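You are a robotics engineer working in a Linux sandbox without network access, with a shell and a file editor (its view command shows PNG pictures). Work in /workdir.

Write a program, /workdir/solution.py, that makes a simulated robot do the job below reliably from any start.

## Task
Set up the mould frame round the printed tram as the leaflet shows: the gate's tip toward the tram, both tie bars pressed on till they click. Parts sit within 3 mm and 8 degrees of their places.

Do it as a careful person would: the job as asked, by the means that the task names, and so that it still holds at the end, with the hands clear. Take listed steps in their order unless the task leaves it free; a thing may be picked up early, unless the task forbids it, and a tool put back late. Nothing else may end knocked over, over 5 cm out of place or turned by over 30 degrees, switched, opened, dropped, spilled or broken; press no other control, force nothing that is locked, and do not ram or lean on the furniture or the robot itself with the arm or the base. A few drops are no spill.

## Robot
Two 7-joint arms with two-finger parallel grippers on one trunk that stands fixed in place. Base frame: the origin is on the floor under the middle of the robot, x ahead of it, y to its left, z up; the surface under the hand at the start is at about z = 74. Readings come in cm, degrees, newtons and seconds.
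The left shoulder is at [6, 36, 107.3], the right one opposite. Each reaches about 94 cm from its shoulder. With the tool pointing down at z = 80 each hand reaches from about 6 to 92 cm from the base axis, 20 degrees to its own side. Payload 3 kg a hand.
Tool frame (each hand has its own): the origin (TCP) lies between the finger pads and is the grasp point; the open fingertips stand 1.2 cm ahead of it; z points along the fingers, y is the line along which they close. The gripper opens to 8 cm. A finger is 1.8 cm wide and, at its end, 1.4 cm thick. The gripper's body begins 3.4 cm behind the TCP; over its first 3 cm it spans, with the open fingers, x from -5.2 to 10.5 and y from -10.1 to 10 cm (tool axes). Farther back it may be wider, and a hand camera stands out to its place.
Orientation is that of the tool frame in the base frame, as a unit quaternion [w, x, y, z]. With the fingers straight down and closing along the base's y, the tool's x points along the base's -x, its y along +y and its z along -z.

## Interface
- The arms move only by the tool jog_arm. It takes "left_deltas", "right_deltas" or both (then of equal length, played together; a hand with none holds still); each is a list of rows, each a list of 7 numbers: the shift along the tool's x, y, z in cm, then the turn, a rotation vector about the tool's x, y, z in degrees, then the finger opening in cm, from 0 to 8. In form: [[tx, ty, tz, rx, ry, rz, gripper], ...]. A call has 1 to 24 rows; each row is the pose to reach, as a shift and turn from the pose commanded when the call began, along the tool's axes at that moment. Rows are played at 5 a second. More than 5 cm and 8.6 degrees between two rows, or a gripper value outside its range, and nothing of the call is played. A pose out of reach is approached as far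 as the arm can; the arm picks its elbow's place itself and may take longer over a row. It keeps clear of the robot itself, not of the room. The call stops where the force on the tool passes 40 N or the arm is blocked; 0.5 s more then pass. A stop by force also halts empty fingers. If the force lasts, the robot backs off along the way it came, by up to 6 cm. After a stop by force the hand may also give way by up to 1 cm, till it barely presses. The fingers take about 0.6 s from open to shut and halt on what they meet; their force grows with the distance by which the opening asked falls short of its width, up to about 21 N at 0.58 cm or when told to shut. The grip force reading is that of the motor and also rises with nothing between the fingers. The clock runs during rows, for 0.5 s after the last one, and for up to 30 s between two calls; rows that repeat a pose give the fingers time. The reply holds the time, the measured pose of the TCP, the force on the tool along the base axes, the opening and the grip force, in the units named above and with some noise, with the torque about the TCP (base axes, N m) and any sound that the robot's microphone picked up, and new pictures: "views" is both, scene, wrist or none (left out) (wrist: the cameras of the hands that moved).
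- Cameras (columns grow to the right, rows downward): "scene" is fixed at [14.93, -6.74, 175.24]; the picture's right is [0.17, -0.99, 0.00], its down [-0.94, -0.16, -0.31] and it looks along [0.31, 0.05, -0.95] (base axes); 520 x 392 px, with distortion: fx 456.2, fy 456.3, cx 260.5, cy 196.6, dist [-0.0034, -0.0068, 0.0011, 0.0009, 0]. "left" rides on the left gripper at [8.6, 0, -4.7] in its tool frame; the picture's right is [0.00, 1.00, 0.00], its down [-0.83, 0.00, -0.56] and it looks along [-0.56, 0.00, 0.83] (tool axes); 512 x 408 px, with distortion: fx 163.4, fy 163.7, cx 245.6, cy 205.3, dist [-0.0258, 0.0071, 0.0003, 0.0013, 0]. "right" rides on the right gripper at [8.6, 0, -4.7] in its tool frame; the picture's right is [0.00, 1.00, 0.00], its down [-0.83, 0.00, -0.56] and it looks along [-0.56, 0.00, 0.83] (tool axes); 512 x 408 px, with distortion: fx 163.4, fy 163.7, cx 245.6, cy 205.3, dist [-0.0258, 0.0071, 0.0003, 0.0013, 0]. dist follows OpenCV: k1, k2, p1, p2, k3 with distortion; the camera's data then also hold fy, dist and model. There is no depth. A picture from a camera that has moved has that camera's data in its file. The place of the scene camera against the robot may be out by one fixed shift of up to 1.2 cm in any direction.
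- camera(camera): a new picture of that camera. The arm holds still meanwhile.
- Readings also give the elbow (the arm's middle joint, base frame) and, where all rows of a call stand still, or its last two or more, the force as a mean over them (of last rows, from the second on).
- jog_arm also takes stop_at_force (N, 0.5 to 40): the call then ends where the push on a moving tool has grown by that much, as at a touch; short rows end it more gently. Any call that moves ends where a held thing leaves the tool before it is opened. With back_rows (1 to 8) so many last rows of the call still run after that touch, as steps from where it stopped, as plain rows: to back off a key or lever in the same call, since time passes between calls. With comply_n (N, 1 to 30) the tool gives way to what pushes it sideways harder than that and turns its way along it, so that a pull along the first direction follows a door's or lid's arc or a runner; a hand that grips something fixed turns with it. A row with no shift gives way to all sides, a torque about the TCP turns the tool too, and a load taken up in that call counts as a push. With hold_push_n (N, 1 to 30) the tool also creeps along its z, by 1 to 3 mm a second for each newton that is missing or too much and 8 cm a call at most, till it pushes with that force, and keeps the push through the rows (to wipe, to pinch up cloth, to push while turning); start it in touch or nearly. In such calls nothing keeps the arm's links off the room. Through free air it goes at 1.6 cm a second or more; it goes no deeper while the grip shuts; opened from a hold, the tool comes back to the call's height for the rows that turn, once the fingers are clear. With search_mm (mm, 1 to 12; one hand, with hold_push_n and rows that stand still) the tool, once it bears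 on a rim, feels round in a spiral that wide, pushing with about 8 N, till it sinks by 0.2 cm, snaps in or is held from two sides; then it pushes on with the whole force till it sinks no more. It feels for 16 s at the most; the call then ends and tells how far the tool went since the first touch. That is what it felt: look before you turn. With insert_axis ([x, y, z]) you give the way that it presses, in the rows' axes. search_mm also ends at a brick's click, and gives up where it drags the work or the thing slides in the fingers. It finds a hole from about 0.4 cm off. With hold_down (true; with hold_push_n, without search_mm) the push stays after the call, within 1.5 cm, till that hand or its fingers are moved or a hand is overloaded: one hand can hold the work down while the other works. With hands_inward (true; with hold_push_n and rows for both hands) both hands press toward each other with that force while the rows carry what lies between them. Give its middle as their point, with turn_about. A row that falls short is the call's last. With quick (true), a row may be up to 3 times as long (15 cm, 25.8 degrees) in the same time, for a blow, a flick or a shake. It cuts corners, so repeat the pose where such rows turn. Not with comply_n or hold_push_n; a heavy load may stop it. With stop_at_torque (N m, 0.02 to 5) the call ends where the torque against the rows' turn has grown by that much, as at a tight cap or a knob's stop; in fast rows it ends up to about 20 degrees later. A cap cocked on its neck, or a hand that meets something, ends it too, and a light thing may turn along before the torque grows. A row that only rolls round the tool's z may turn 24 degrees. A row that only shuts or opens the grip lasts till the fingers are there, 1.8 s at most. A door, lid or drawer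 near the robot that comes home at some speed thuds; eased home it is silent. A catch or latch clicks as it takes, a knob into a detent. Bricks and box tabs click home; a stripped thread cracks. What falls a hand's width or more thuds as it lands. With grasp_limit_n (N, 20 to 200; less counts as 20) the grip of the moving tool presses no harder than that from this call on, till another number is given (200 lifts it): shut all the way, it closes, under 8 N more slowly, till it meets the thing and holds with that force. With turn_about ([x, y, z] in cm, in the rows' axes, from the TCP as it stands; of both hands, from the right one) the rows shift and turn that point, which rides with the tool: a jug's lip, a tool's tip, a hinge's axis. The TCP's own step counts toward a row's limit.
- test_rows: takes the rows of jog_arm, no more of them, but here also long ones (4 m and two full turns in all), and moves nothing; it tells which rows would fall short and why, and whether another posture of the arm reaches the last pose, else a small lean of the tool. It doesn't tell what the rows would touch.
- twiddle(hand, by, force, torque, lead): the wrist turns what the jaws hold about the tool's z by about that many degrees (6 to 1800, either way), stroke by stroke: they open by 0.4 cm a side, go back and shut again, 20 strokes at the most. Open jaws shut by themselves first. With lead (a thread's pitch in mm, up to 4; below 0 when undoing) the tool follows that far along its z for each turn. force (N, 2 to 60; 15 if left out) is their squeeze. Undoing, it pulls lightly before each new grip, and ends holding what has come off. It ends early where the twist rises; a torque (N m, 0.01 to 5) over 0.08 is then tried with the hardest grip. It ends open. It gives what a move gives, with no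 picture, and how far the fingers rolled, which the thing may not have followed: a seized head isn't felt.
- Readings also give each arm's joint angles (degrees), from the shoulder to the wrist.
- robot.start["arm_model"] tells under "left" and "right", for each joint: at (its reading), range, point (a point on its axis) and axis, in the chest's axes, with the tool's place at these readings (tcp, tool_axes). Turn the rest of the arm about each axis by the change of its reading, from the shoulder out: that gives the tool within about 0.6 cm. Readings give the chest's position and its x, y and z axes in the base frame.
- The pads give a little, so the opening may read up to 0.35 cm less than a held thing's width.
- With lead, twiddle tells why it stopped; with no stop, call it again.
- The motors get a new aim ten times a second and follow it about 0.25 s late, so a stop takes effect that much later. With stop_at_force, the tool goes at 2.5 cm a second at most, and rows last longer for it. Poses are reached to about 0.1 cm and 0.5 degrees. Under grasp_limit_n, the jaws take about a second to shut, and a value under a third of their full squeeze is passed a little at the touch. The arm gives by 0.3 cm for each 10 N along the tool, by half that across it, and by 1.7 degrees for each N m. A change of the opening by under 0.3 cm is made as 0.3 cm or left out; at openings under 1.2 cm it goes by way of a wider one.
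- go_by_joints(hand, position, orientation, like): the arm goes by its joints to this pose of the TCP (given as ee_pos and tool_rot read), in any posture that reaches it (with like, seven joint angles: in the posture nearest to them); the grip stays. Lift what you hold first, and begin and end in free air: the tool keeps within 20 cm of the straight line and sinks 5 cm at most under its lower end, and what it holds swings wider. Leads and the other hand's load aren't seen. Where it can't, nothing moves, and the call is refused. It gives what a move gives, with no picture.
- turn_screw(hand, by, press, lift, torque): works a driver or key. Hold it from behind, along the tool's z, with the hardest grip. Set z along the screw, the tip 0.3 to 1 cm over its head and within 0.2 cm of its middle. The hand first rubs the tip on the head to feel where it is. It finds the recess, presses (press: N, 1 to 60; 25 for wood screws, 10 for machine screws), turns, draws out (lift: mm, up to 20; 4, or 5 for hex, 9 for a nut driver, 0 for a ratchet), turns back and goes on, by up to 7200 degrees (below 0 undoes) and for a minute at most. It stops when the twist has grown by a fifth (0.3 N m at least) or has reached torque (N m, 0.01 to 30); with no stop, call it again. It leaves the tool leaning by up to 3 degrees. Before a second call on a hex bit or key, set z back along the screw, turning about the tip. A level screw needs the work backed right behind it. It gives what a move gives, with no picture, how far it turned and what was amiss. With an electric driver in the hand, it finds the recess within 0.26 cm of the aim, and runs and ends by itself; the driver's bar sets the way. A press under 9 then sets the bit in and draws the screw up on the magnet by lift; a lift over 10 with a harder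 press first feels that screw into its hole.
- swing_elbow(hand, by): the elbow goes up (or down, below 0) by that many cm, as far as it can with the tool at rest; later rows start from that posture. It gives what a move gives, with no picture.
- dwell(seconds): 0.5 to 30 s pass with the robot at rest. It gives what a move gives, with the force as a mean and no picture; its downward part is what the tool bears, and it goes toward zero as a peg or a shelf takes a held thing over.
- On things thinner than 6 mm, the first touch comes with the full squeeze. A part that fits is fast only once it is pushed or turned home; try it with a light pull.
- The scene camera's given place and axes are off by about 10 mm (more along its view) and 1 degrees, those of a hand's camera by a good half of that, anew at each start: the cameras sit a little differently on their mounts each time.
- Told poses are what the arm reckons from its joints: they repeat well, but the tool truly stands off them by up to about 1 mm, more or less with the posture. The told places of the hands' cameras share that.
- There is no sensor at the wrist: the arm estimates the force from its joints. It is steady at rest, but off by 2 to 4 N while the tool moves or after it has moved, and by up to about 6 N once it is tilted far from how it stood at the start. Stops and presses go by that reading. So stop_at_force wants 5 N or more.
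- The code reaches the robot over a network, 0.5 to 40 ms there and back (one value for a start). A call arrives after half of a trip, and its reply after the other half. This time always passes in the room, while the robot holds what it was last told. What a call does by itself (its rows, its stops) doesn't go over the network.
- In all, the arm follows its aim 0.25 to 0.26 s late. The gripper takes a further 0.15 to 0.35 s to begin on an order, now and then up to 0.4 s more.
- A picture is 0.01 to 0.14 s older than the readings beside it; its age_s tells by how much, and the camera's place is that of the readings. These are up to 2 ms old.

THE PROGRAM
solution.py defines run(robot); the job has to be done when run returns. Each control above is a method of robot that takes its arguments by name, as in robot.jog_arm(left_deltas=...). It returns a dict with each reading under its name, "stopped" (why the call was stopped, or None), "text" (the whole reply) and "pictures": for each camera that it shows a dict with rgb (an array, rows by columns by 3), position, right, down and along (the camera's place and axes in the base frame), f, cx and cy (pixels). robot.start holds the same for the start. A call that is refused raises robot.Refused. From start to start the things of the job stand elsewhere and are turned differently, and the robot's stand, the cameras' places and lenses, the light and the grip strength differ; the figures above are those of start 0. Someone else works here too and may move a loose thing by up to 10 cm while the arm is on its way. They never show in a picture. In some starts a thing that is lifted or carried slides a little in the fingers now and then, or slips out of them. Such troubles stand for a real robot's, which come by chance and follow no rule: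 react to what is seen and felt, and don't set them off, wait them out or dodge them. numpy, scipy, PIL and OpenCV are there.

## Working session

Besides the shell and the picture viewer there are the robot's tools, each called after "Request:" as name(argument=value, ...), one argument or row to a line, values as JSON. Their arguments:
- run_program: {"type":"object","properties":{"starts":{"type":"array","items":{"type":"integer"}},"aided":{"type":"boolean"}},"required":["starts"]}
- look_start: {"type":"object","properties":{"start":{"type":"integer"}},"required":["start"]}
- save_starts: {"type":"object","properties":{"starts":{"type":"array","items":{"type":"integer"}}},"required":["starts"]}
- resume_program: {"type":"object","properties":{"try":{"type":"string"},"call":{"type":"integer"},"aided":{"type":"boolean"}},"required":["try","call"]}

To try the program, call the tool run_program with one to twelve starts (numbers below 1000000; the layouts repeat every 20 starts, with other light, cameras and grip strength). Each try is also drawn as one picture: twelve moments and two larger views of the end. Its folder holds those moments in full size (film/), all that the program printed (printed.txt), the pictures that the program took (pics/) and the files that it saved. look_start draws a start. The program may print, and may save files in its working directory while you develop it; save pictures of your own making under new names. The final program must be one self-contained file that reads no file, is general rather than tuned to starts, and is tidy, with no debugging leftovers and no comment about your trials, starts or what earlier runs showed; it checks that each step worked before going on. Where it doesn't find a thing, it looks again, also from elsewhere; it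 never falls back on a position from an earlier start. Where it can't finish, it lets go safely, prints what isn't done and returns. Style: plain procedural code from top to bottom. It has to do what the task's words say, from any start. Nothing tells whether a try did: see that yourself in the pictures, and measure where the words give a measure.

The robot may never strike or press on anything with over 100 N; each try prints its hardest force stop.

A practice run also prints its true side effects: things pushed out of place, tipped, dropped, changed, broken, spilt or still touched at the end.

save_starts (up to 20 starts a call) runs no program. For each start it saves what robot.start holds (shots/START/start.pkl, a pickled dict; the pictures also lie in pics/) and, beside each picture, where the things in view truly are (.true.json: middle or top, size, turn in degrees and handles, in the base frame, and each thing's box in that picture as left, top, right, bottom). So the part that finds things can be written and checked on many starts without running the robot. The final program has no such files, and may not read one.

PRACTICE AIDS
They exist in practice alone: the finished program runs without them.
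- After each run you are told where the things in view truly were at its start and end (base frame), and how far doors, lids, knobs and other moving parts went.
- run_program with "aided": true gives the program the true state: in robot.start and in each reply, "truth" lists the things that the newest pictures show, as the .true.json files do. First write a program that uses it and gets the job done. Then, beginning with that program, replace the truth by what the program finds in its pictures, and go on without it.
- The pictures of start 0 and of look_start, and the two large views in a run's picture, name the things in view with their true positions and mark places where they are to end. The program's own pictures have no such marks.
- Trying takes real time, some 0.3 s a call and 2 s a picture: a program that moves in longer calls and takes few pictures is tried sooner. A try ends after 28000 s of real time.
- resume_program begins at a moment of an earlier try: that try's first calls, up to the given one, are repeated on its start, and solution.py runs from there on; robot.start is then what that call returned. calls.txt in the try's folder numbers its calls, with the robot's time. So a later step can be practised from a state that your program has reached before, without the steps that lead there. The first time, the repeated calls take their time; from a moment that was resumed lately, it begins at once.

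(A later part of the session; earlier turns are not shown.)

```bash
cd /workdir && cat src/c_find.py src/c_lying.py src/d_room.py
```

```text
# ---------------------------------------------------------------- finding things

COLOURS = {  # hue from and to, saturation from and to, brightness from and to
    "base": (195, 245, 0.14, 0.6, 0, 999),
    "mat": (30, 60, 0.085, 0.27, 55, 999),
    "block": (25, 40, 0.28, 0.58, 40, 999),
    "long wall": (190, 255, 0.15, 0.8, 50, 999),
    "short wall": (190, 255, 0.15, 0.8, 50, 999),
    "lying wall": (200, 230, 0.33, 0.8, 90, 999),
    "bed": (11, 26, 0.42, 1.1, 25, 999),
    "tram": (138, 180, 0.2, 0.62, 25, 999),
    "gate": (-15, 10.5, 0.42, 1.1, 25, 999),
    "cone": (37, 58, 0.45, 1.1, 35, 999),
    "tie bar": (-360, 360, -1, 0.3, -99, 76),
}
FAINT, CLEAR = 0.12, 0.25  # scores from which a thing counts as still there, and as newly found


def colour_map(view, kind):
    """How well each pixel matches the colour of a kind of thing, from 0 to 1."""
    if kind not in view.colours:
        hue0, hue1, pale, rich, dark, bright = COLOURS[kind]
        hue, saturation, value = cv2.split(cv2.cvtColor(cv2.GaussianBlur(view.image, (0, 0), 0.6), cv2.COLOR_RGB2HSV))
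        hue = abs((hue - (hue0 + hue1) / 2 + 180) % 360 - 180)
        margins = [((hue1 - hue0) / 2 - hue) / 6, (saturation - pale) / 0.1, (rich - saturation) / 0.1,
                   (value - dark) / 16, (bright - value) / 16]
        view.colours[kind] = np.clip(0.5 + np.min(margins, axis=0), 0, 1)
    return view.colours[kind]


def colour_at(kind, grid, views, others):
    """How well a grid of points matches a colour, over the views that show them, near ones first."""
    seen, evidence = 1e-12, 0.0
    for view in views:
        area = view.area.copy()
        for thing in others:
            area[silhouette(view, SHAPES[thing.kind].solids, thing.pose)] = 0
        pixels = project(view, grid)
        weight = sample(area, pixels, cv2.INTER_NEAREST) / ((grid - camera_pose(view)[:3, 3]) ** 2).sum(-1) ** 2
        seen, evidence = seen + weight, evidence + weight * sample(colour_map(view, kind), pixels)
    return (evidence / seen).astype(np.float32)


def footprint_peaks(kind, rest, views, others, middle, extent, count):
    """The poses near a point at which the footprint of a thing, resting so, best fills its colour."""
    cell, corners = 0.25, apply(rest, SHAPES[kind].corners)
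    steps = np.arange(-extent, extent + cell, cell)
    height = min(corners[:, 2].max() / 2, 1.2)
    grid = np.stack(np.meshgrid(middle[0] + steps, middle[1] + steps, [TABLE + height]), -1)[:, :, 0]
    evidence = colour_at(kind, grid, views, others)
    radius = int(np.hypot(corners[:, 0], corners[:, 1]).max() / cell) + 8
    yaws = np.arange(0, 360, 7.5)
    scores = []
    for yaw in yaws:
        inner = np.zeros((2 * radius + 1,) * 2, np.uint8)
        outline = apply(turn("z", yaw), corners)[:, :2] / cell + radius
        cv2.fillConvexPoly(inner, cv2.convexHull((outline * 16).astype(np.int32)), 1, cv2.LINE_8, 4)
        distance = cv2.distanceTransform(1 - inner, cv2.DIST_L2, 3) * cell
        ring = (distance > 0.4) & (distance < 1.6)
        scores.append(cv2.filter2D(evidence, -1, inner / inner.sum() - ring / ring.sum(), borderType=cv2.BORDER_CONSTANT))
    best, which = np.max(scores, axis=0), np.argmax(scores, axis=0)
    peaks = np.argwhere((best == ndimage.maximum_filter(best, 7)) & (best > 0.22))
    peaks = sorted(map(tuple, peaks), key=lambda cell_index: -best[cell_index])[:count]
    return [shift(*grid[at][:2], TABLE) @ turn("z", yaws[which[at]]) @ rest for at in peaks]


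def colour_match(thing, views, others):
    """How much more of its colour shows on a thing than round it."""
    skin = SHAPES[thing.kind].skin
    if "wall" in thing.kind and abs(thing.pose[2, 1]) < 0.5:  # a standing wall shows its blue best along its top
        up, shape = RESTS[rest_of(thing.pose)][2, :3], SHAPES[thing.kind]
        skin = np.where(up.round(), shape.middle + up * (shape.high - shape.middle - 0.2), skin * [1, 0, 1])
    points = apply(thing.pose, 0.75 * skin[::len(skin) // 150 + 1] + 0.25 * skin.mean(0))
    inside, outside = [], []
    for view in views:
        pixels = project(view, points)[None]
        shown = (sample(view.area, pixels, cv2.INTER_NEAREST)[0] > 0) & ~hidden(points, camera_pose(view)[:3, 3], others)
        if not shown.any():
            continue
        outline = silhouette(view, SHAPES[thing.kind].solids, thing.pose).astype(np.uint8)
        ring = cv2.dilate(outline, np.ones((11, 11), np.uint8)) > cv2.dilate(outline, np.ones((5, 5), np.uint8))
        for other in others:
            ring &= ~silhouette(view, SHAPES[other.kind].solids, other.pose)
        inside.append((sample(colour_map(view, thing.kind), pixels)[0][shown].mean(), shown.mean() * outline.sum()))
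        outside.append(colour_map(view, thing.kind)[ring & (view.area > 0)])
    if sum(weight for _, weight in inside) < 12:
        return 0.0
    matches, weights = zip(*inside)
    return np.average(matches, weights=weights) - np.concatenate([[0], *outside]).mean()


def spun(thing, angle):
    """The pose of a thing when it is turned on the spot."""
    shape = SHAPES[thing.kind]
    middle = shift(*apply(thing.pose, shape.skin.mean(0)))
    return middle @ turn("z", angle) @ inverse(middle) @ thing.pose


def best_fit(kind, pose, views, others):
    """Fits a thing from a rough pose, trying the ways round that look alike. Returns it with a score."""
    results = []
    for angle in {"bed": (0, 180), "gate": range(0, 360, 60)}.get(kind, (0,)):
        thing = make_thing(kind, spun(make_thing(kind, pose), angle))
        thing.pose, _ = fit(thing, views, others, (1, 1, 0, 0, 0, 15), (5, 4, 3, 2))
        thing.pose, support = fit(thing, views, others, (0.3, 0.3, 0.1, 0.5, 0.5, 5), (2, 1.5))
        thing.colour, thing.support = colour_match(thing, views, others), support
        thing.score = thing.colour * support
        results.append(thing)
    return max(results, key=lambda thing: thing.score)


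def overlap(a, b):
    """Whether two things claim the same room."""
    shape = SHAPES[b.kind]
    local = apply(inverse(b.pose) @ a.pose, SHAPES[a.kind].skin)
    return np.mean(np.all((local > shape.low - 0.2) & (local < shape.high + 0.2), axis=1)) > 0.3


def find(kind, views, others, middle, extent, count, least=CLEAR):
    """The things of a kind that the views show near a point, best first."""
    found = [best_fit(kind, pose, views, others)
             for pose in footprint_peaks(kind, np.eye(4), views, others, middle, extent, count + 4)]
    kept = []
    for thing in sorted(found, key=lambda thing: -thing.score):
        if thing.score > least and not any(overlap(thing, other) for other in kept + others):
            kept.append(thing)
    return kept[:count]


def walls_in(block, views, others):
    """The walls that stand in the slots of the block."""
    slots = [shift(z=TABLE + BLOCK_FLOOR - block.pose[2, 3]) @ upright(block.pose) @ shift(0, y) for y in BLOCK_SLOTS]
    walls = [make_thing("short wall", pose) for pose in slots]
    for _ in range(2):
        for slot, pose in enumerate(slots):
            rest = [wall for wall in walls[:slot] + walls[slot + 1:] if wall]
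            options = [make_thing(kind, pose) for kind in ("long wall", "short wall")]
            for wall in options:
                wall.pose, support = fit(wall, views, [block, *rest, *others], (0.5, 0.2, 0, 0, 0, 1), (4, 3, 2, 1.5),
                                         wall.pose)
                wall.colour = colour_match(wall, views, [block, *rest, *others])
                wall.score = support * wall.colour
            best = max(options, key=lambda wall: wall.score)
            walls[slot] = best if best.score > FAINT else None
    return [wall for wall in walls if wall]


def find_rack(views, others, middle, extent):
    """The slotted block and the walls in it. The walls hide the block's ends, so their tops are lined up too."""
    offsets = np.arange(-3.5, 3.5, 0.1)
    tops = np.array([[[x, y + offset, BLOCK_FLOOR + WALL] for x in range(-2, 3) for y in BLOCK_SLOTS] for offset in offsets])
    racks = []
    for block in find("block", views, others, middle, extent, 10, FAINT):
        blue = colour_at("short wall", apply(block.pose, tops), views, others).mean(1)
        if blue.max() < 0.15:
            racks.append([block])
            continue
        lined_up = best_fit("block", block.pose @ shift(0, offsets[blue.argmax()]), views, others)
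        racks += [[option, *walls_in(option, views, others)] for option in (block, lined_up)]
    rack = max(racks, key=lambda rack: sum(thing.score for thing in rack), default=[])
    return rack if sum(thing.score for thing in rack) > 0.45 else []


# ---------------------------------------------------------------- finding a part that may lie any way up

RESTS = [np.eye(4), turn("x", 90), turn("x", -90), turn("x", 180), turn("y", 90), turn("y", -90)]
LOOK_ALIKE = {  # moves of a part about its centre that hardly change its outline
    "bed": [turn("z", 180), *(shift(z=-0.58) @ turn(axis, 180) for axis in "xy")],
    "cone": RESTS[1:], "tram": RESTS[1:4], "gate": RESTS[1:4], "tie bar": RESTS[1:4],
    "long wall": [shift(1.2), shift(-1.2)], "short wall": [shift(1.2), shift(-1.2), turn("y", 90)],
}
WALL_FLIP = shift(z=WALL) @ turn("x", 180)
MARKS = {  # dark spots on a part, each with a plain spot near it and the way that both face
    "tram": [[(x, 0, 2.11), (x + 0.7, 0, 2.11), (0, 0, 1)] for x in (-1.4, 0, 1.4)]
    + [[(x, y, 1.28), (x, y, 0.6), (0, y, 0)] for x in (-1.8, -0.9, 0, 0.9, 1.8) for y in (-1, 1)],
    "tie bar": [[(x, 0, 0), (0.65 * x, 0, 0), (0, 0, -1)] for x in (-LONG_SLOT, LONG_SLOT)],
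}


def rest_of(pose):
    """The number of the rest that a pose is nearest to."""
    return int(np.argmax([rest[2, :3] @ pose[2, :3] for rest in RESTS]))


def centre(thing):
    return apply(thing.pose, SHAPES[thing.kind].middle)


def levelled(thing, most=180, rest=None):
    """The pose of a thing without its slant from a rest, if that is no more than so many degrees."""
    up = thing.pose[:3, :3] @ RESTS[rest_of(thing.pose) if rest is None else rest][2, :3]
    slant = Rotation.align_vectors([0, 0, 1], up)[0].as_rotvec(degrees=True)
    if np.linalg.norm(slant) > most:
        return thing.pose
    return from_row([*centre(thing), *slant]) @ shift(*-centre(thing)) @ thing.pose


def resting(thing):
    return levelled(thing, 2.5)


def heights_of(thing):
    """How high the corners of a thing are over the table."""
    return apply(thing.pose, SHAPES[thing.kind].corners)[:, 2] - TABLE


def colour_cloud(kind, views, others, middle, extent):
    """A grid of points over the table, and how surely all the views that show each see a part's colour there."""
    cell = np.clip(SHAPES[kind].radius / 9, 0.2, 0.3)
    steps = np.arange(-extent, extent, cell)
    heights = np.arange(TABLE, TABLE + 8 + 1.5 * SHAPES[kind].radius, cell)
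    grid = np.stack(np.meshgrid(middle[0] + steps, middle[1] + steps, heights, indexing="ij"), -1)
    plane = grid.reshape(len(steps), -1, 3)
    shown, colours = [], []
    for view in views:
        area, pixels = view.area.copy(), project(view, plane)
        for thing in others:
            if COLOURS[thing.kind] == COLOURS[kind]:
                area[ndimage.binary_dilation(silhouette(view, SHAPES[thing.kind].solids, thing.pose), iterations=2)] = 0
        shown.append(sample(area, pixels, cv2.INTER_NEAREST) > 0)
        colours.append(sample(colour_map(view, "lying wall" if "wall" in kind else kind), pixels))
    likely = (np.multiply(shown, colours) > 0.1).sum(0) >= 2
    for view, open_to_view in zip(views, shown):
        open_to_view[likely] &= ~hidden(plane[likely], camera_pose(view)[:3, 3], others)
    sure = np.where(shown, colours, 1).min(0) * likely * (np.sum(shown, 0) >= 2)
    return grid, sure.reshape(grid.shape[:3])


def cloud_rays(points, views, random):
    """The origins and directions of some rays, spread evenly over the pictures, that pass through points."""
    eyes, targets = [], []
    for view in views:
        _, spread = np.unique((project(view, points) / 2).round(), axis=0, return_index=True)
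        targets += list(random.permutation(points[spread])[:60])
        eyes += [camera_pose(view)[:3, 3]] * (len(targets) - len(eyes))
    return np.array(eyes), unit(np.subtract(targets, eyes))


def cloud_poses(kind, views, others, middle, extent, count):
    """Poses at which a part best fills its colour cloud and accounts for it, found by letting random guesses climb."""
    grid, sure = colour_cloud(kind, views, others, middle, extent)
    if sure.sum() < 12:
        return []
    shape, random = SHAPES[kind], np.random.default_rng(0)
    skin = random.choice(shape.skin, 120) - shape.middle
    half = (shape.high - shape.low) / 2
    inner, halo = skin * (1 - 0.15 / half), skin + 0.7 * unit(skin * (abs(skin) / half) ** 4 / half ** 2)
    corners = box(*np.c_[-half, half].ravel())
    eyes, rays = cloud_rays(grid[sure > sure.max() / 2], views, random)

    def merit(places, turns):
        def seen(points):
            points = places[:, None] + points @ axes.transpose(0, 2, 1)
            return ndimage.map_coordinates(sure, ((points - grid[0, 0, 0]) / (grid[0, 0, 1, 2] - TABLE)).T, order=1).mean(0)
        axes = turns.as_matrix()
        start, way = (places[:, None] - eyes) @ axes, rays @ axes + 1e-9
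        middle_at, through = start / way, (half + 0.1) / abs(way)
        hit = (middle_at - through).max(2) < (middle_at + through).min(2)
        near = (start ** 2).sum(2) - (start * way).sum(2) ** 2 < (shape.radius + 1) ** 2
        return seen(inner) - 0.4 * seen(halo) + 0.6 * ((hit.sum(1) + 1) / (near.sum(1) + 2) - 1)

    places = random.choice(grid.reshape(-1, 3), 3000, p=sure.ravel() / sure.sum())
    turns = Rotation.from_euler("z", random.uniform(0, 7, (3000, 1)))
    turns *= Rotation.from_matrix(random.choice(RESTS, 3000)[:, :3, :3])
    scores = merit(places, turns)
    for step in np.geomspace(1, 0.1, 60):
        keep = np.argsort(-scores)[:max(int(0.93 * len(scores)), 150)]
        places, turns, scores = places[keep], turns[keep], scores[keep]
        new_places = places + random.normal(0, 0.15 * step * shape.radius, places.shape)
        new_turns = Rotation.from_rotvec(random.normal(0, 0.3 * step, places.shape)) * turns
        new_scores = merit(new_places, new_turns)
        better = new_scores > scores
        places[better], turns[better], scores[better] = new_places[better], new_turns[better], new_scores[better]
    poses, taken = [], []
    for best in np.argsort(-scores):
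        pose = from_row([*places[best], *turns[best].as_rotvec(degrees=True)])
        outline = apply(pose, corners)
        if scores[best] > 0 and all(np.linalg.norm(outline[:, None] - other, axis=2).min(1).max() > 1 for other in taken):
            poses.append(pose @ shift(*-shape.middle))
            taken.append(outline)
    return poses[:count]


def mark_match(thing, views):
    """Above zero where the marks of a part show where they should, below zero where they do not."""
    darkness = []
    for view, (mark, plain, normal) in itertools.product(views, MARKS.get(thing.kind, ())):
        points = apply(thing.pose, np.array([mark, plain], float))
        pixels = project(view, points)[None]
        facing = unit(camera_pose(view)[:3, 3] - points[0]) @ thing.pose[:3, :3] @ normal
        if facing > 0.45 and sample(view.area, pixels, cv2.INTER_NEAREST).all():
            darkness.append(1 - np.divide(*sample(view.image, pixels)[0].mean(1) + 1))
    return np.clip(np.mean(darkness) - 0.1, -0.2, 0.2) if darkness else 0.0


def poised(thing, heights):
    """Whether a part touches what is under it on all sides of its centre."""
    points = apply(thing.pose, SHAPES[thing.kind].skin)
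    touching = points[points[:, 2] < TABLE + heights[map_cells(points)] + 0.25] - centre(thing)
    return len(touching) > 0 and (touching @ lathe(0, 0, (1, 0)).T).max(0).min() > -0.3


def sunk(thing, others):
    """How deep a part would reach into the table, the base or the parts on it."""
    points = apply(thing.pose, SHAPES[thing.kind].skin)
    depths = [TABLE - points[:, 2].min()]
    for other in others:
        if other.kind != "block" and apart(other.pose, thing.pose) < 20:
            local = apply(inverse(other.pose), points)
            depths += [-(local @ faces[:, :3].T + faces[:, 3]).max(1).min() for faces in SHAPES[other.kind].planes]
    return max(depths)


def free_fit(kind, pose, views, others, heights):
    """Fits a part from a rough pose, both as it is and lying level on what is under it. Returns the better."""
    results = []
    for free in (1, 0):
        thing = make_thing(kind, pose @ turn("z", bearing(pose[2]) * (kind == "cone")))
        if not free:
            thing.pose = levelled(thing)
            points = apply(thing.pose, SHAPES[kind].skin)
            thing.pose = shift(z=TABLE + np.median(heights[map_cells(points)]) - points[:, 2].min()) @ thing.pose
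        for scale, reaches in ((1, (5, 4, 3)), (0.3, (2, 1.5))):
            spread = scale * np.array([1, 1, 0.1 + free, 10 * free, 10 * free, 10])
            thing.pose, support = fit(thing, views, others, spread, reaches, shift(*centre(thing)))
        likelihood = 0.03 * (not free) + 0.15 * poised(thing, heights) - 0.2 - max(sunk(thing, others) - 0.25, 0)
        if thing.pose[2, 2] > 0.4:  # the bed's pockets add edges that are less clear than its outline
            likelihood += 0.16 if kind == "bed" else 0.04
        merit = support + mark_match(thing, views) + likelihood
        thing.score = merit * np.sqrt(max(colour_match(thing, views, others), 0))
        results.append(thing)
    return max(results, key=lambda thing: thing.score)


def find_lying(guess, views, others):
    """The best match, with a score, for a part that close views should show near a pose, whichever way it lies."""
    kind, shape = guess.kind, SHAPES[guess.kind]
    heights = widen(paint(job.surroundings, others), 0.3)
    poses = [guess.pose, *cloud_poses(kind, views, others, centre(guess), shape.radius + 4, 6)]
    poses += [others[0].pose @ place for place in PLACES[kind] if apart(others[0].pose @ place, guess.pose) < 12]
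    twins, found = [thing for thing in others if thing.kind == kind], []
    for _ in range(3):
        found += [free_fit(kind, pose, views, others, heights) for pose in poses]
        best = max(found, key=lambda thing: thing.score - any(overlap(thing, twin) for twin in twins))
        poses = [best.pose @ shift(*shape.middle) @ step @ shift(*-shape.middle) for step in [np.eye(4), *LOOK_ALIKE[kind]]]
    if "wall" in kind and best.pose[2, 2] < 0:
        best.pose = best.pose @ WALL_FLIP
    return best


def corner_cut(view, wall, x, z):
    """How much of the corner at (x, z) is missing from a wall, or None if the view does not show it well."""
    outline = ConvexHull(project(view, apply(wall.pose, SHAPES[wall.kind].corners))).equations
    disc = np.array([(a, 0, b) for a, b in itertools.product(np.linspace(-0.25, 0.25, 40), repeat=2) if np.hypot(a, b) < 0.25])
    inward = -0.7 * np.sign([x, 0, z - 1])
    spots = [x, 0, z] + inward * np.array([(0, 0, 0), (1, 0, 0), (0, 0, 1), (1, 0, 1), (-1, 0, -1)])
    pixels = project(view, apply(wall.pose, spots[:, None] + disc))
    blue = sample(view.image[..., 2] - view.image[..., 0], pixels, cv2.INTER_CUBIC)
    inside, outside = np.median(blue[3:], axis=1)
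    lack = ((pixels @ outline[:, :2].T + outline[:, 2]).max(-1) < 0).mean(1) - (blue > (inside + outside) / 2).mean(1)
    clear = sample(view.area, pixels, cv2.INTER_NEAREST).all() and inside > outside + 25 and abs(lack).max() < 0.3
    return lack[0] - lack[1:3].mean() if clear else None


def right_way_up(wall, views, others):
    """The pose of a wall, flipped if need be: the corners of its foot are cut, those of its top are sharp."""
    doubts = []
    for view in views:
        seen = make_thing(wall.kind, fit(wall, [view], others, (0.2, 0.2, 0.1, 0.5, 0.5, 1), (4, 3, 2, 1.5))[0])
        cuts = {0: [], WALL: []}
        for x, z in itertools.product(SHAPES[wall.kind].corners[[0, -1], 0], cuts):
            in_sight = not hidden(apply(seen.pose, np.array([[x, 0, z]])), camera_pose(view)[:3, 3], others)[0]
            if in_sight and (cut := corner_cut(view, seen, x, z)) is not None:
                cuts[z].append(cut)
        doubts += [top - foot for foot, top in itertools.product(*cuts.values())]
    return wall.pose @ WALL_FLIP if doubts and np.median(doubts) > 0.05 * wall.pose[2, 2] else wall.pose


# ---------------------------------------------------------------- room for the hand

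CELL, MAP_CORNER, MAP_SIZE = 0.1, np.array([15.0, -65.0]), (900, 1300)
MARGINS = (0.1, 0.2, 0.4, 0.8)
SQUEEZE = 6.5  # the cost of going by the bare surroundings, whose map is about 1 cm too wide
CROWDING = (SQUEEZE, 4.0, 1.5, 0.3, 0.0)


def stereo_points(view, neighbours):
    """Points above the table on which a view and its neighbours agree, found by sweeping a level plane."""
    def straighten(source):
        fx, fy, cx, cy, *distortion = source.lens
        matrix = np.array([[fx, 0, cx], [0, fy, cy], [0, 0, 1]])
        grey = cv2.GaussianBlur(source.image.mean(2), (0, 0), 0.8)
        grey = cv2.undistort(np.where(source.area > 0, grey, -1e4).astype(np.float32), matrix, np.array(distortion))
        return grey, camera_pose(source)[:3, :3] @ np.linalg.inv(matrix), camera_pose(source)[:3, 3]

    def mean(image):
        return cv2.blur(image, (9, 9))

    grey, rays, eye = straighten(view)
    spread = np.sqrt(np.maximum(mean(grey ** 2) - mean(grey) ** 2, 1))
    others = [straighten(source) for source in neighbours]
    drops = 1 / np.linspace(1 / (eye[2] - TABLE + 2), 1 / 11, 110)
    scores = np.ones((len(drops), *grey.shape), np.float32)
    for score, drop in zip(scores, drops):
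        for other, other_rays, other_eye in others:
            warp = np.linalg.inv(other_rays) @ (rays - np.outer(eye - other_eye, rays[2]) / drop)
            moved = cv2.warpPerspective(other, warp, grey.shape[::-1], borderValue=-1e4,
                                        flags=cv2.INTER_LINEAR | cv2.WARP_INVERSE_MAP)
            likeness = mean(grey * moved) - mean(grey) * mean(moved)
            variance = (spread ** 2 + mean(moved ** 2) - mean(moved) ** 2) / 2
            np.minimum(score, np.where(mean(moved) > 0, likeness / np.maximum(variance, 1), 0), out=score)
    level, best = scores.argmax(0), scores.max(0)
    scores[abs(np.arange(len(drops), dtype=np.int16)[:, None, None] - level.astype(np.int16)) < 8] = 0
    sure = (best > 0.8) & (best > scores.max(0) + 0.1) & (spread > 4) & (mean(grey) > 0)
    agreeing = sum(np.roll(sure, step, (0, 1)) & (abs(np.roll(level, step, (0, 1)) - level) < 3)
                   for step in np.ndindex(5, 5))
    rows, columns = np.nonzero(sure & (agreeing > 14))
    directions = np.c_[columns, rows, np.ones(len(rows))] @ rays.T
    points = eye - directions * (drops[level[rows, columns]] / directions[:, 2])[:, None]
    return points[(directions[:, 2] < -0.2) & (points[:, 2] > TABLE + 1.5)]


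def map_cells(points):
    cells = ((points[..., :2] - MAP_CORNER) / CELL).round().astype(int)
    return tuple(np.clip(cells, 0, np.array(MAP_SIZE) - 1).T)


def cells_under(thing):
    return map_cells(apply(thing.pose, SHAPES[thing.kind].skin))


def paint(heights, things):
    """Raises a height map to the tops of things."""
    heights = heights.copy()
    solids = [apply(thing.pose, solid) for thing in things for solid in SHAPES[thing.kind].solids]
    layer = np.zeros(MAP_SIZE, np.float32)
    for solid in sorted(solids, key=lambda solid: solid[:, 2].max()):
        outline = ((solid[:, :2] - MAP_CORNER) / CELL * 16)[:, ::-1].astype(np.int32)
        cv2.fillConvexPoly(layer, cv2.convexHull(outline), float(solid[:, 2].max() - TABLE), cv2.LINE_8, 4)
    return np.maximum(heights, layer)


def widen(heights, margin):
    size = 2 * round(margin / CELL) + 1
    return cv2.dilate(heights, cv2.getStructuringElement(cv2.MORPH_ELLIPSE, (size, size)))


def map_surroundings(points, views, things):
    """The heights of whatever stands about and is none of the known things, and where the mat lies."""
    axes = [corner + 0.5 * (np.arange(size // 5) + 0.4) for corner, size in zip(MAP_CORNER, MAP_SIZE)]
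    grid = np.stack(np.meshgrid(*axes, [TABLE], indexing="ij"), -1)[:, :, 0]
    mat = cv2.resize(colour_at("mat", grid, views, things), MAP_SIZE[::-1]) > 0.6
    known = widen(paint(np.zeros(MAP_SIZE, np.float32), things), 2.0) > 0
    _, which, counts = np.unique((points / 1.2).round(), axis=0, return_inverse=True, return_counts=True)
    points = points[(counts[which.ravel()] > 5) & ~(mat | known)[map_cells(points)]]
    heights = np.zeros(MAP_SIZE, np.float32)
    np.maximum.at(heights, map_cells(points), points[:, 2] - TABLE)
    heights = cv2.morphologyEx(heights, cv2.MORPH_CLOSE, np.ones((31, 31), np.uint8))
    heights = np.maximum(heights, cv2.morphologyEx(heights * (heights > 9), cv2.MORPH_CLOSE, np.ones((1, 131), np.uint8)))
    patches, _ = ndimage.label(cv2.erode(mat.astype(np.uint8), np.ones((11, 11), np.uint8)))
    largest = patches == np.argmax(np.bincount(patches.ravel())[1:]) + 1
    mat = cv2.fillConvexPoly(np.zeros(MAP_SIZE, np.uint8), cv2.convexHull(cv2.findNonZero(largest.astype(np.uint8))), 1)
    return np.maximum(widen(heights, 0.2), widen(heights * (heights > 9), 0.8)), mat > 0


def make_room(things):
    """Height maps of everything: a bare one, then one widened by each of the margins."""
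    bare = paint(-widen(-job.surroundings, 1.0), things)
    heights = paint(job.surroundings, things)
    return [widen(bare, MARGINS[0])] + [widen(heights, margin) for margin in MARGINS]


def crowding(room, tool, opening, load=()):
    """The cost of how close the hand and its load come to anything at a pose, or on the way straight down to it."""
    fingers = FINGER_SKIN + np.sign(FINGER_SKIN) * [0, opening / 2, 0]
    points = apply(tool, np.vstack([fingers, BODY_SKIN, *load]))
    cells, height, least = map_cells(points), points[:, 2] - TABLE, np.inf
    for cost, heights in zip(CROWDING, room):
        if (height - heights[cells]).min() < 0.1:
            break
        least = cost
    return least
```

```bash
cd /workdir && cat src/e_move.py src/g_survey.py src/y_run.py
```

```text
# ---------------------------------------------------------------- moving

UPPER_ARM, FOREARM, WRIST_OFFSET, HAND = 32.66, 39.28, 8.8, 20.7
GIVE = 0.03  # cm for each newton
NATURAL_POSTURE = [0, 0, 0, 135, 0, 45, 0]


def other_hand(hand):
    return "left" if hand == "right" else "right"


def reading(hand, name):
    return np.array(job.reply[f"{hand}_{name}"], float)


def tool_pose(hand):
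    pose = shift(*reading(hand, "ee_pos"))
    pose[:3, :3] = Rotation.from_quat(np.roll(reading(hand, "tool_rot"), -1)).as_matrix()
    return pose


def take_view(hand):
    picture = job.robot.camera(camera=hand)["pictures"][hand]
    view = make_view(hand, picture, tool_pose(hand), float(reading(hand, "grip_width")))
    view.area = open_area(view)
    return view


def shoulder(hand):
    return np.array(job.robot.start["chest position"]) + job.robot.start["arm_model"][hand]["point"][1]


def heading(hand, pose):
    """The tool's turn about the vertical, and how far that is from the middle of the wrist's range."""
    middle = bearing(pose[:3, 3] - shoulder(hand)) - 45 * SIDE[hand]
    _, _, sine, cosine = Rotation.from_matrix((pose @ DOWN)[:3, :3]).as_quat()
    roll = (2 * np.degrees(np.arctan2(sine, cosine)) - middle + 180) % 360 - 180
    return middle + roll, roll


def arm_shape(hand, pose):
    """For a pose of the tool: the distance from shoulder to wrist, and the wrist's bend with the elbow up."""
    axis = pose[:3, 2]
    arm = pose[:3, 3] - HAND * axis - shoulder(hand)
    along, across = arm @ axis, np.linalg.norm(np.cross(arm, axis)) - WRIST_OFFSET
    span = np.hypot(along, across)
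    cosine = (span ** 2 + FOREARM ** 2 - UPPER_ARM ** 2) / (2 * span * FOREARM)
    return span, np.degrees(np.arctan2(across, along) - np.arccos(np.clip(cosine, -1, 1))) - 12


def posture_cost(hand, tool):
    """How awkward it is for an arm to bring the tool straight down to a pose."""
    roll, over = abs(heading(hand, tool)[1]), -SIDE[hand] * tool[1, 3]
    span, bend = arm_shape(hand, tool)
    spare, fold = UPPER_ARM + FOREARM - span, min(span, arm_shape(hand, shift(z=9) @ tool)[0])
    outward = tool[:2, 2] @ unit(tool[:2, 3] - shoulder(hand)[:2])  # leaning so brings the wrist down to the table
    roll += 0.6 * max(np.degrees(np.arccos(-tool[2, 2].clip(-1, 1))) - 40, 0)
    if roll > 162 or spare < 0.8 or over > 38 or fold < 19.5 or bend < -20 or outward > 0.75:
        return np.inf
    excess = np.maximum([roll - 130, 5 - spare, over + 5, over - 20, 22.5 - fold, -3 - bend], 0)
    return 0.002 * roll + excess @ [0.03, 0.15, 0.01, 0.1, 1.0, 0.1]


def path(hand, start, goal, stride=4.0):
    """Poses on a straight line, turning the way round that the wrist can."""
    yaws = [heading(hand, pose)[0] for pose in (start, goal)]
    if gap(start, goal)[1] < 20:
        yaws[1] = yaws[0] + (yaws[1] - yaws[0] + 180) % 360 - 180
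    leans = [to_row(turn("z", -yaw) @ pose @ DOWN)[3:] for yaw, pose in zip(yaws, (start, goal))]
    angle = abs(yaws[1] - yaws[0]) + np.linalg.norm(leans[1] - leans[0])
    count = int(max(gap(start, goal)[0] / stride, angle / 8)) + 1
    ends = [np.r_[pose[:3, 3], yaw, lean] for pose, yaw, lean in zip((start, goal), yaws, leans)]
    return [shift(*step[:3]) @ turn("z", step[3]) @ from_row([0, 0, 0, *step[4:]]) @ DOWN
            for step in np.linspace(*ends, count + 1)[1:]]


def jog(hand, poses, **options):
    """Plays poses as rows. Returns why the arm stopped short, or None."""
    for first in range(0, len(poses), 20):
        batch = poses[first:first + 20]
        rows = [[*map(float, to_row(inverse(job.aim[hand]) @ pose)), float(job.opening[hand])] for pose in batch]
        job.reply = job.robot.jog_arm(**{f"{hand}_deltas": rows}, **options)
        job.aim[hand] = tool_pose(hand) if job.reply["stopped"] else batch[-1]
        job.clicked |= "snap" in job.reply["text"].partition("heard:")[2]
        if job.load and (reading(job.load.hand, "grip_width") < 0.15 or "left the tool" in job.reply["text"]):
            job.load, job.focus = None, tool_pose(hand)[:2, 3]
            raise Setback("it slipped out of the fingers")
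        if job.reply["stopped"]:
            return job.reply["stopped"]
    return None


def move(hand, goal, stride=4.0):
    """Moves straight through free air."""
    for _ in range(3):
        stopped = jog(hand, path(hand, job.aim[hand], goal, stride) + [goal])
        check(not stopped, f"the arm was stopped ({stopped})")
        miss = to_row(inverse(goal) @ tool_pose(hand))
        if np.linalg.norm(miss[:3]) < 0.2 and np.linalg.norm(miss[3:]) < 1.0:
            job.aim[hand] = goal @ from_row(0.2 * miss)
            return
        job.aim[hand] = tool_pose(hand)
    check(np.linalg.norm(miss[:3]) < 1 and np.linalg.norm(miss[3:]) < 4, "the arm fell short of its aim")


def creep(hand, goal, force=8, stride=0.5):
    """Moves slowly toward a pose till the tool gets there or meets something. Returns how far short it is."""
    for _ in range(3):
        stopped = jog(hand, path(hand, job.aim[hand], goal, stride) + [goal], stop_at_force=force)
        short = gap(goal, tool_pose(hand))[0]
        if stopped or short < 0.3:
            break
        job.aim[hand] = tool_pose(hand)
    return short


def lower(hand, goal):
    """Creeps down to a pose that should be free."""
    check(creep(hand, goal) < 0.25, "the hand met something on its way down")


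def bear_down(hand, force, poses, **options):
    """Pushes with a force all through some poses, then takes the strain off the arm again."""
    stopped = jog(hand, poses, hold_push_n=force, **options)
    here = tool_pose(hand)
    if not stopped:
        job.aim[hand] = shift(z=-GIVE * reading(hand, "wrist_force")[2]) @ here
        jog(hand, [here] * 2)


def set_opening(hand, opening):
    job.opening[hand] = opening
    jog(hand, [job.aim[hand]] * 3)
    return float(reading(hand, "grip_width"))


def above(x, y, height):
    """The tool pointing down at a height over the table."""
    return shift(x, y, TABLE + height) @ DOWN


def raised(tool, distance):
    """The tool moved up as steeply as it can be without the fingers moving toward what is between them."""
    return shift(*distance * unit([0, 0, 1] - tool[2, 1] * tool[:3, 1])) @ tool


def parking(hand):
    return above(32, 60 * SIDE[hand], 36)


def travel(hand, goal, opening, lowest=12, also=()):
    """Goes to a pose over everything that stands in the way: up, across and straight down.
    The other hand, if it is empty, makes way first. The fingers take their new opening on the way across."""
    other, loaded = other_hand(hand), job.load and job.load.hand
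    if other != loaded and gap(job.aim[other], parking(other))[0] > 2 and gap(goal, parking(hand))[0] > 2:
        travel(other, parking(other), 8.0, 24)
    room = make_room([*job.things, *also])
    load = [apply(job.load.in_hand, SHAPES[job.load.part.kind].skin)] if hand == loaded else []
    for height in np.arange(lowest, max(lowest + 1, 42 if other == loaded else 32), 2):
        ends = [shift(z=max(TABLE + height - pose[2, 3], 0)) @ pose for pose in (job.aim[hand], goal)]
        if not any(crowding(room, shift(z=-1.5) @ pose, 8, load) for pose in path(hand, *ends, 1.5)):
            break
    if gap(job.aim[hand], ends[0])[0] > 0.1:
        move(hand, ends[0])
    job.opening[hand] = opening
    move(hand, ends[1])
    if crowding(room, goal, opening) >= SQUEEZE:
        lower(hand, goal)
    elif gap(ends[1], goal)[0] > 0.01:
        move(hand, goal)


def untangle(hand):
    """Brings an arm whose shoulder or wrist has wound itself up back to its natural posture."""
    if abs(reading(hand, "joint angles")[[0, 2, 4]]).max() < 75:
        return
    ready = above(46, 28 * SIDE[hand], 36)
    try:
        travel(hand, ready, 8.0, 36)
    except Setback:
        check(tool_pose(hand)[2, 3] > TABLE + 24, "the arm cannot get clear")
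    job.reply = job.robot.go_by_joints(hand=hand, position=ready[:3, 3].tolist(), orientation=[0, 0, 1, 0],
                                       like=NATURAL_POSTURE)
    job.aim[hand] = tool_pose(hand)


# ---------------------------------------------------------------- looking round

def view_from(hand, pose):
    travel(hand, pose, 8.0, pose[2, 3] - TABLE)
    return take_view(hand)


def side_view(hand, thing, angles=(90, -90, 60, -60, 120, -120)):
    """A picture of a thing from across its length, which shows its ends and its height."""
    room, options = make_room(job.things), []
    for angle, back, height in itertools.product(angles, (5, 0), (14, 20)):
        pose = upright(shift(*centre(thing) - thing.pose[:3, 3]) @ thing.pose @ turn("z", 90))
        pose = pose @ turn("z", angle - 90) @ shift(-back) @ DOWN
        pose[2, 3] = max(centre(thing)[2] - 4, TABLE) + height
        cost = 0.02 * abs(abs(angle) - 90) - 0.1 * back + 0.1 * height + 0.003 * gap(job.aim[hand], pose)[1]
        options.append((cost + posture_cost(hand, pose) + crowding(room, shift(z=-1) @ pose, 8), pose))
    cost, pose = min(options, key=lambda option: option[0])
    check(cost < np.inf, "it cannot be seen from the side")
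    return view_from(hand, pose)


def views_round(thing, distance=2, heights=(10, 13, 16, 20)):
    """Close pictures of a thing from as many as four sides, with the tool about so far short of it."""
    room, spot, views = make_room(job.things + [thing]), centre(thing), []
    hand = "left" if spot[1] > 0 else "right"
    middle, roll = heading(hand, shift(*spot) @ DOWN)
    for angle in (-125, -40, 40, 125):
        options = []
        for swing, back, height in itertools.product((0, 20, -20), (0, -5, 5), heights):
            pose = shift(*spot[:2], max(spot[2] - 1, TABLE) + height) @ turn("z", middle - roll + angle + swing)
            pose = pose @ shift(-distance - back) @ DOWN
            cost = 0.02 * abs(swing) + 0.2 * abs(back) + 0.2 * height + posture_cost(hand, pose)
            options.append((cost + 3 * crowding(room, shift(z=-1) @ pose, 8), pose))
        cost, pose = min(options, key=lambda option: option[0])
        if cost < 8:
            travel(hand, pose, 8.0, max(pose[2, 3] - TABLE, 8), [thing])
            views.append(take_view(hand))
    return views


def sweep(hand, nearer):
    """Pictures from high up over this hand's half of the table."""
    inner = {"left": 8, "right": -2}[hand]
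    stations = [(44, inner + 12 * SIDE[hand], 28)]
    stations += [(54 + 6 * (i % 2), inner + (24 - 6 * i) * SIDE[hand], 30) for i in range(5)]
    return [view_from(hand, above(x - nearer, y, height)) for x, y, height in stations]


def find_base(views):
    """Finds the base and, roughly, how the camera of these views sits on its hand."""
    hand, results = views[0].hand, []
    job.mount[hand] = np.eye(4)
    for pose in footprint_peaks("base", np.eye(4), views, [], (58, 0), 40, 6):
        for angle in (0, 180):
            job.mount[hand] = np.eye(4)
            base = make_thing("base", pose @ turn("z", angle))
            base.pose, support = fit(base, views, [], (1, 1, 0, 0, 0, 5), (8, 6, 4, 3, 2, 1.5), None, (0.5,) * 6)
            arrow = apply(base.pose, np.array([[[9.25, 0, PLATE]]]))
            red = max(sample(colour_map(view, "gate"), project(view, arrow))[0, 0] for view in views)
            results.append((support + 0.1 * red, base, job.mount[hand]))
    score, base, job.mount[hand] = max(results, key=lambda result: result[0], default=(0, None, np.eye(4)))
    check(score > 0.55, "the base is not to be seen")
    return base


def circle(hand, base):
    """Pictures of the base from the sides that the wrist can turn to."""
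    views = []
    sides = [base.pose @ turn("z", angle) @ DOWN for angle in (0, 90, 180, 270)]
    for side in sorted(sides, key=lambda pose: heading(hand, pose)[1] * -SIDE[hand]):
        for back, height in ((0, 11.5), (6, 15)):
            pose = shift(z=height) @ side @ shift(-back)
            if abs(heading(hand, pose)[1]) < 150 and posture_cost(hand, pose) < np.inf:
                move(hand, pose)
                views.append(take_view(hand))
    return views


def calibrate(hand, base, views, high_views):
    """Learns from views of the base, taken from several sides, how the camera truly sits on the hand.
    The high views leave open how far the camera and the base are both shifted, so such shifts are tried."""
    rough_pose, rough_mount, told = base.pose, job.mount[hand], high_views[0].told
    for offset in sorted(itertools.product((0, 0.7, -0.7, 1.4, -1.4), repeat=2), key=np.linalg.norm):
        base.pose, job.mount[hand] = shift(*offset) @ rough_pose, inverse(told) @ shift(*offset) @ told @ rough_mount
        for reaches in ((12, 10, 8, 6, 4, 3), (3, 2, 2, 1.5, 1.5)):
            base.pose, _ = fit(base, views + high_views[::2], [], (1, 1, 0, 0, 0, 2), reaches, None, (0.7,) * 6)
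            for view in views + high_views:
                view.area = open_area(view)
        if min(fit(base, [view], [], (0,) * 6, (1.5,))[1] for view in views) > 0.5:
            job.base[hand] = base.pose
            return
    raise Setback("the base does not look as it should")


def loose(kind):
    return [thing for thing in job.things if thing.kind == kind and thing.place is None]


def besides(part):
    return [thing for thing in job.things if thing is not part]


def missing(kind):
    return len(PLACES[kind]) - sum(thing.kind == kind for thing in job.things)


def survey(nearer):
    """Learns where the base, the parts and the obstacles are."""
    views, points = [], []
    for hand in ("right", "left"):
        high = sweep(hand, nearer)
        base = find_base(high)
        calibrate(hand, base, circle(hand, base), high)
        views += high
        points += [stereo_points(high[i], [high[i - 1], high[i + 1]]) for i in range(2, len(high) - 1)]
    job.things = [base, *find_rack(views, [base], (58, 0), 42)]
    for kind in SMALL_PARTS:
        job.things += find(kind, views, job.things, (58, 0), 42, missing(kind))
    job.surroundings, job.mat = map_surroundings(np.vstack(points), views, job.things)


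def refit(thing, views, slack=1):
    """Sharpens the pose of a thing, whose height and slant are well known unless there is more slack.
    Returns how well the views show it there."""
    others = besides(thing)
    trial = make_thing(thing.kind, thing.pose)
    free = thing.kind != "cone" or abs(thing.pose[2, 2]) < 0.9
    trial.pose, _ = fit(trial, views, others, (0.5, 0.5, 0.05 * slack, 0.3 * slack, 0.3 * slack, 5 * free), (6, 4, 3))
    trial.pose, support = fit(trial, views, others, (0.2, 0.2, 0.05, 0.5, 0.5, 2 * free), (2, 1.5, 1.5))
    score = support * colour_match(trial, views, others)
    if score > FAINT:
        thing.pose = trial.pose
    return score


def locate(kind, views, middle, extent):
    """Looks closely at the places where a missing part was left or seems to be. Adds it to the known things if it is there."""
    guesses = [job.left] if job.left and job.left.kind == kind else []
    if "wall" not in kind:
        guesses += find(kind, views, job.things, middle, extent, 1, 2 * CLEAR)
    guesses += [make_thing(kind, pose) for pose in cloud_poses(kind, views, job.things, middle, extent, 30)]
    guesses += [job.taken] if job.taken and job.taken.kind == kind else []
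    tried = []
    for guess in guesses:
        fresh = all(np.linalg.norm(centre(guess) - centre(other)) > 3 for other in tried)
        if fresh and (len(tried) < 3 or guess is job.taken):
            tried.append(guess)
            close = views_round(guess)
            part = find_lying(guess, close, job.things) if len(close) > 1 else None
            if part and part.score > 0.45 and not any(overlap(part, other) for other in job.things if other.kind == kind):
                if "wall" in kind and part.pose[2, 2] < 0.8:
                    part.pose = right_way_up(part, views_round(part, -6, (3.5, 5, 8, 11)) + close, job.things)
                job.things.append(part)
                return True
    return False


def look_again(points):
    """Takes new pictures round some points and brings what is known of the loose things there up to date."""
    views = []
    for x, y in points:
        hand = "left" if y > 0 else "right"
        untangle(hand)
        views += [view_from(hand, above(np.clip(x + dx, 36, 66), np.clip(y + dy, -42, 42), 26))
                  for dx, dy in ((-4, -8), (8, 0), (-4, 8))]
    middle = np.mean(points, axis=0)
    extent = 16 + abs(points - middle).max()
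    for thing in job.things[1:]:
        near, before = abs(thing.pose[:2, 3] - middle).max() < extent, thing.pose
        if near and thing.place is None and refit(thing, views) <= FAINT:
            job.things = besides(thing)
        elif apart(before, thing.pose) < 0.3:
            thing.pose = before
    rack = loose("block") + [wall for wall in loose("long wall") + loose("short wall") if rest_of(wall.pose) == 0]
    if not loose("block") or missing("long wall") or missing("short wall"):
        others = [thing for thing in job.things if not any(thing is piece for piece in rack)]
        found = find_rack(views, others, middle, extent + 6)
        if len(found) > len(rack):
            job.things = others + found
    for kind in PLACES:
        while missing(kind) > 0 and locate(kind, views, middle, extent + 4):
            job.left = job.taken = None


# ---------------------------------------------------------------- the job

def on_frame(part):
    return (abs(apply(inverse(job.things[0].pose) @ part.pose, SHAPES[part.kind].skin)[:, :2]) < (8.2, 4.1)).all(1).any()


def choose(kind, place):
    """The cheapest plan for a loose part of a kind: a grasp or, where that is awkward, a push. None if there is none.
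    A part that has fallen on the frame comes first."""
    best, parts = None, [part for part in loose(kind) if on_frame(part)] or loose(kind)
    for planner in (plan_grasp, plan_push):
        for part in parts:
            best = planner(part, place, make_room(besides(part)), best.cost if best else 20) or best
        if best and best.cost < 7:
            break
    return best


def fill(kind, place):
    """Gets a part of a kind into a place, looking again after each setback. Returns whether it is there."""
    everywhere = job.things[0].pose[:2, 3] + np.array([(-4, 22), (14, 14), (-8, 0), (14, -14), (-4, -22)])
    for attempt in range(14):
        plan = None
        try:
            if job.load:
                set_down(place)
            if attempt:
                look_again(np.array([job.focus]))
            if not loose(kind) or attempt == 7 or attempt == 1 and missing(kind) > 0:
                look_again(everywhere)
            check(loose(kind), "it is not to be seen")
            job.focus = loose(kind)[0].pose[:2, 3]
            plan = choose(kind, place)
            check(plan, "there is no room for the hand beside it")
            for hand in SIDE:
                untangle(hand)
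            if hasattr(plan, "slide"):
                push(plan)
                continue
            pick(plan)
            load = hand_over(plan, place) if "wall" in kind and plan.goal is None and plan.direct else plan
            if load.goal is not None:
                put_in(load)
                return True
        except (Setback, job.robot.Refused) as setback:
            print(f"{kind}: {setback}")
            job.failed += [plan.start] if plan else []
    return False


def withdraw(place):
    """Sets down whatever is held and takes both hands clear."""
    for _ in range(3):
        try:
            if job.load:
                set_down(place)
            for hand in sorted(SIDE, key=lambda hand: gap(job.aim[hand], parking(hand))[0]):
                travel(hand, parking(hand), 8.0, 24)
            return
        except (Setback, job.robot.Refused) as setback:
            print(f"withdrawing: {setback}")


def run(robot):
    job.robot, job.reply = robot, robot.start
    job.aim = {hand: tool_pose(hand) for hand in SIDE}
    job.opening = {hand: 8.0 for hand in SIDE}
    job.mount = {hand: np.eye(4) for hand in SIDE}
    job.base, job.things, job.failed, job.clicked = {}, [], [], False
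    job.surroundings, job.load, job.taken, job.left = np.zeros(MAP_SIZE, np.float32), None, None, None
    steps = [(kind, place) for kind, places in PLACES.items() for place in places]
    for nearer in (0, 5, -4):
        try:
            survey(nearer)
            break
        except (Setback, robot.Refused) as setback:
            print(f"survey: {setback}")
    if job.things:
        job.focus = job.things[0].pose[:2, 3]
        while steps and fill(*steps[0]):
            steps.pop(0)
    withdraw(steps[0][1] if steps else None)
    print("Not done: " + ", ".join(kind for kind, _ in steps) if steps else "The mould frame is set up.")
```

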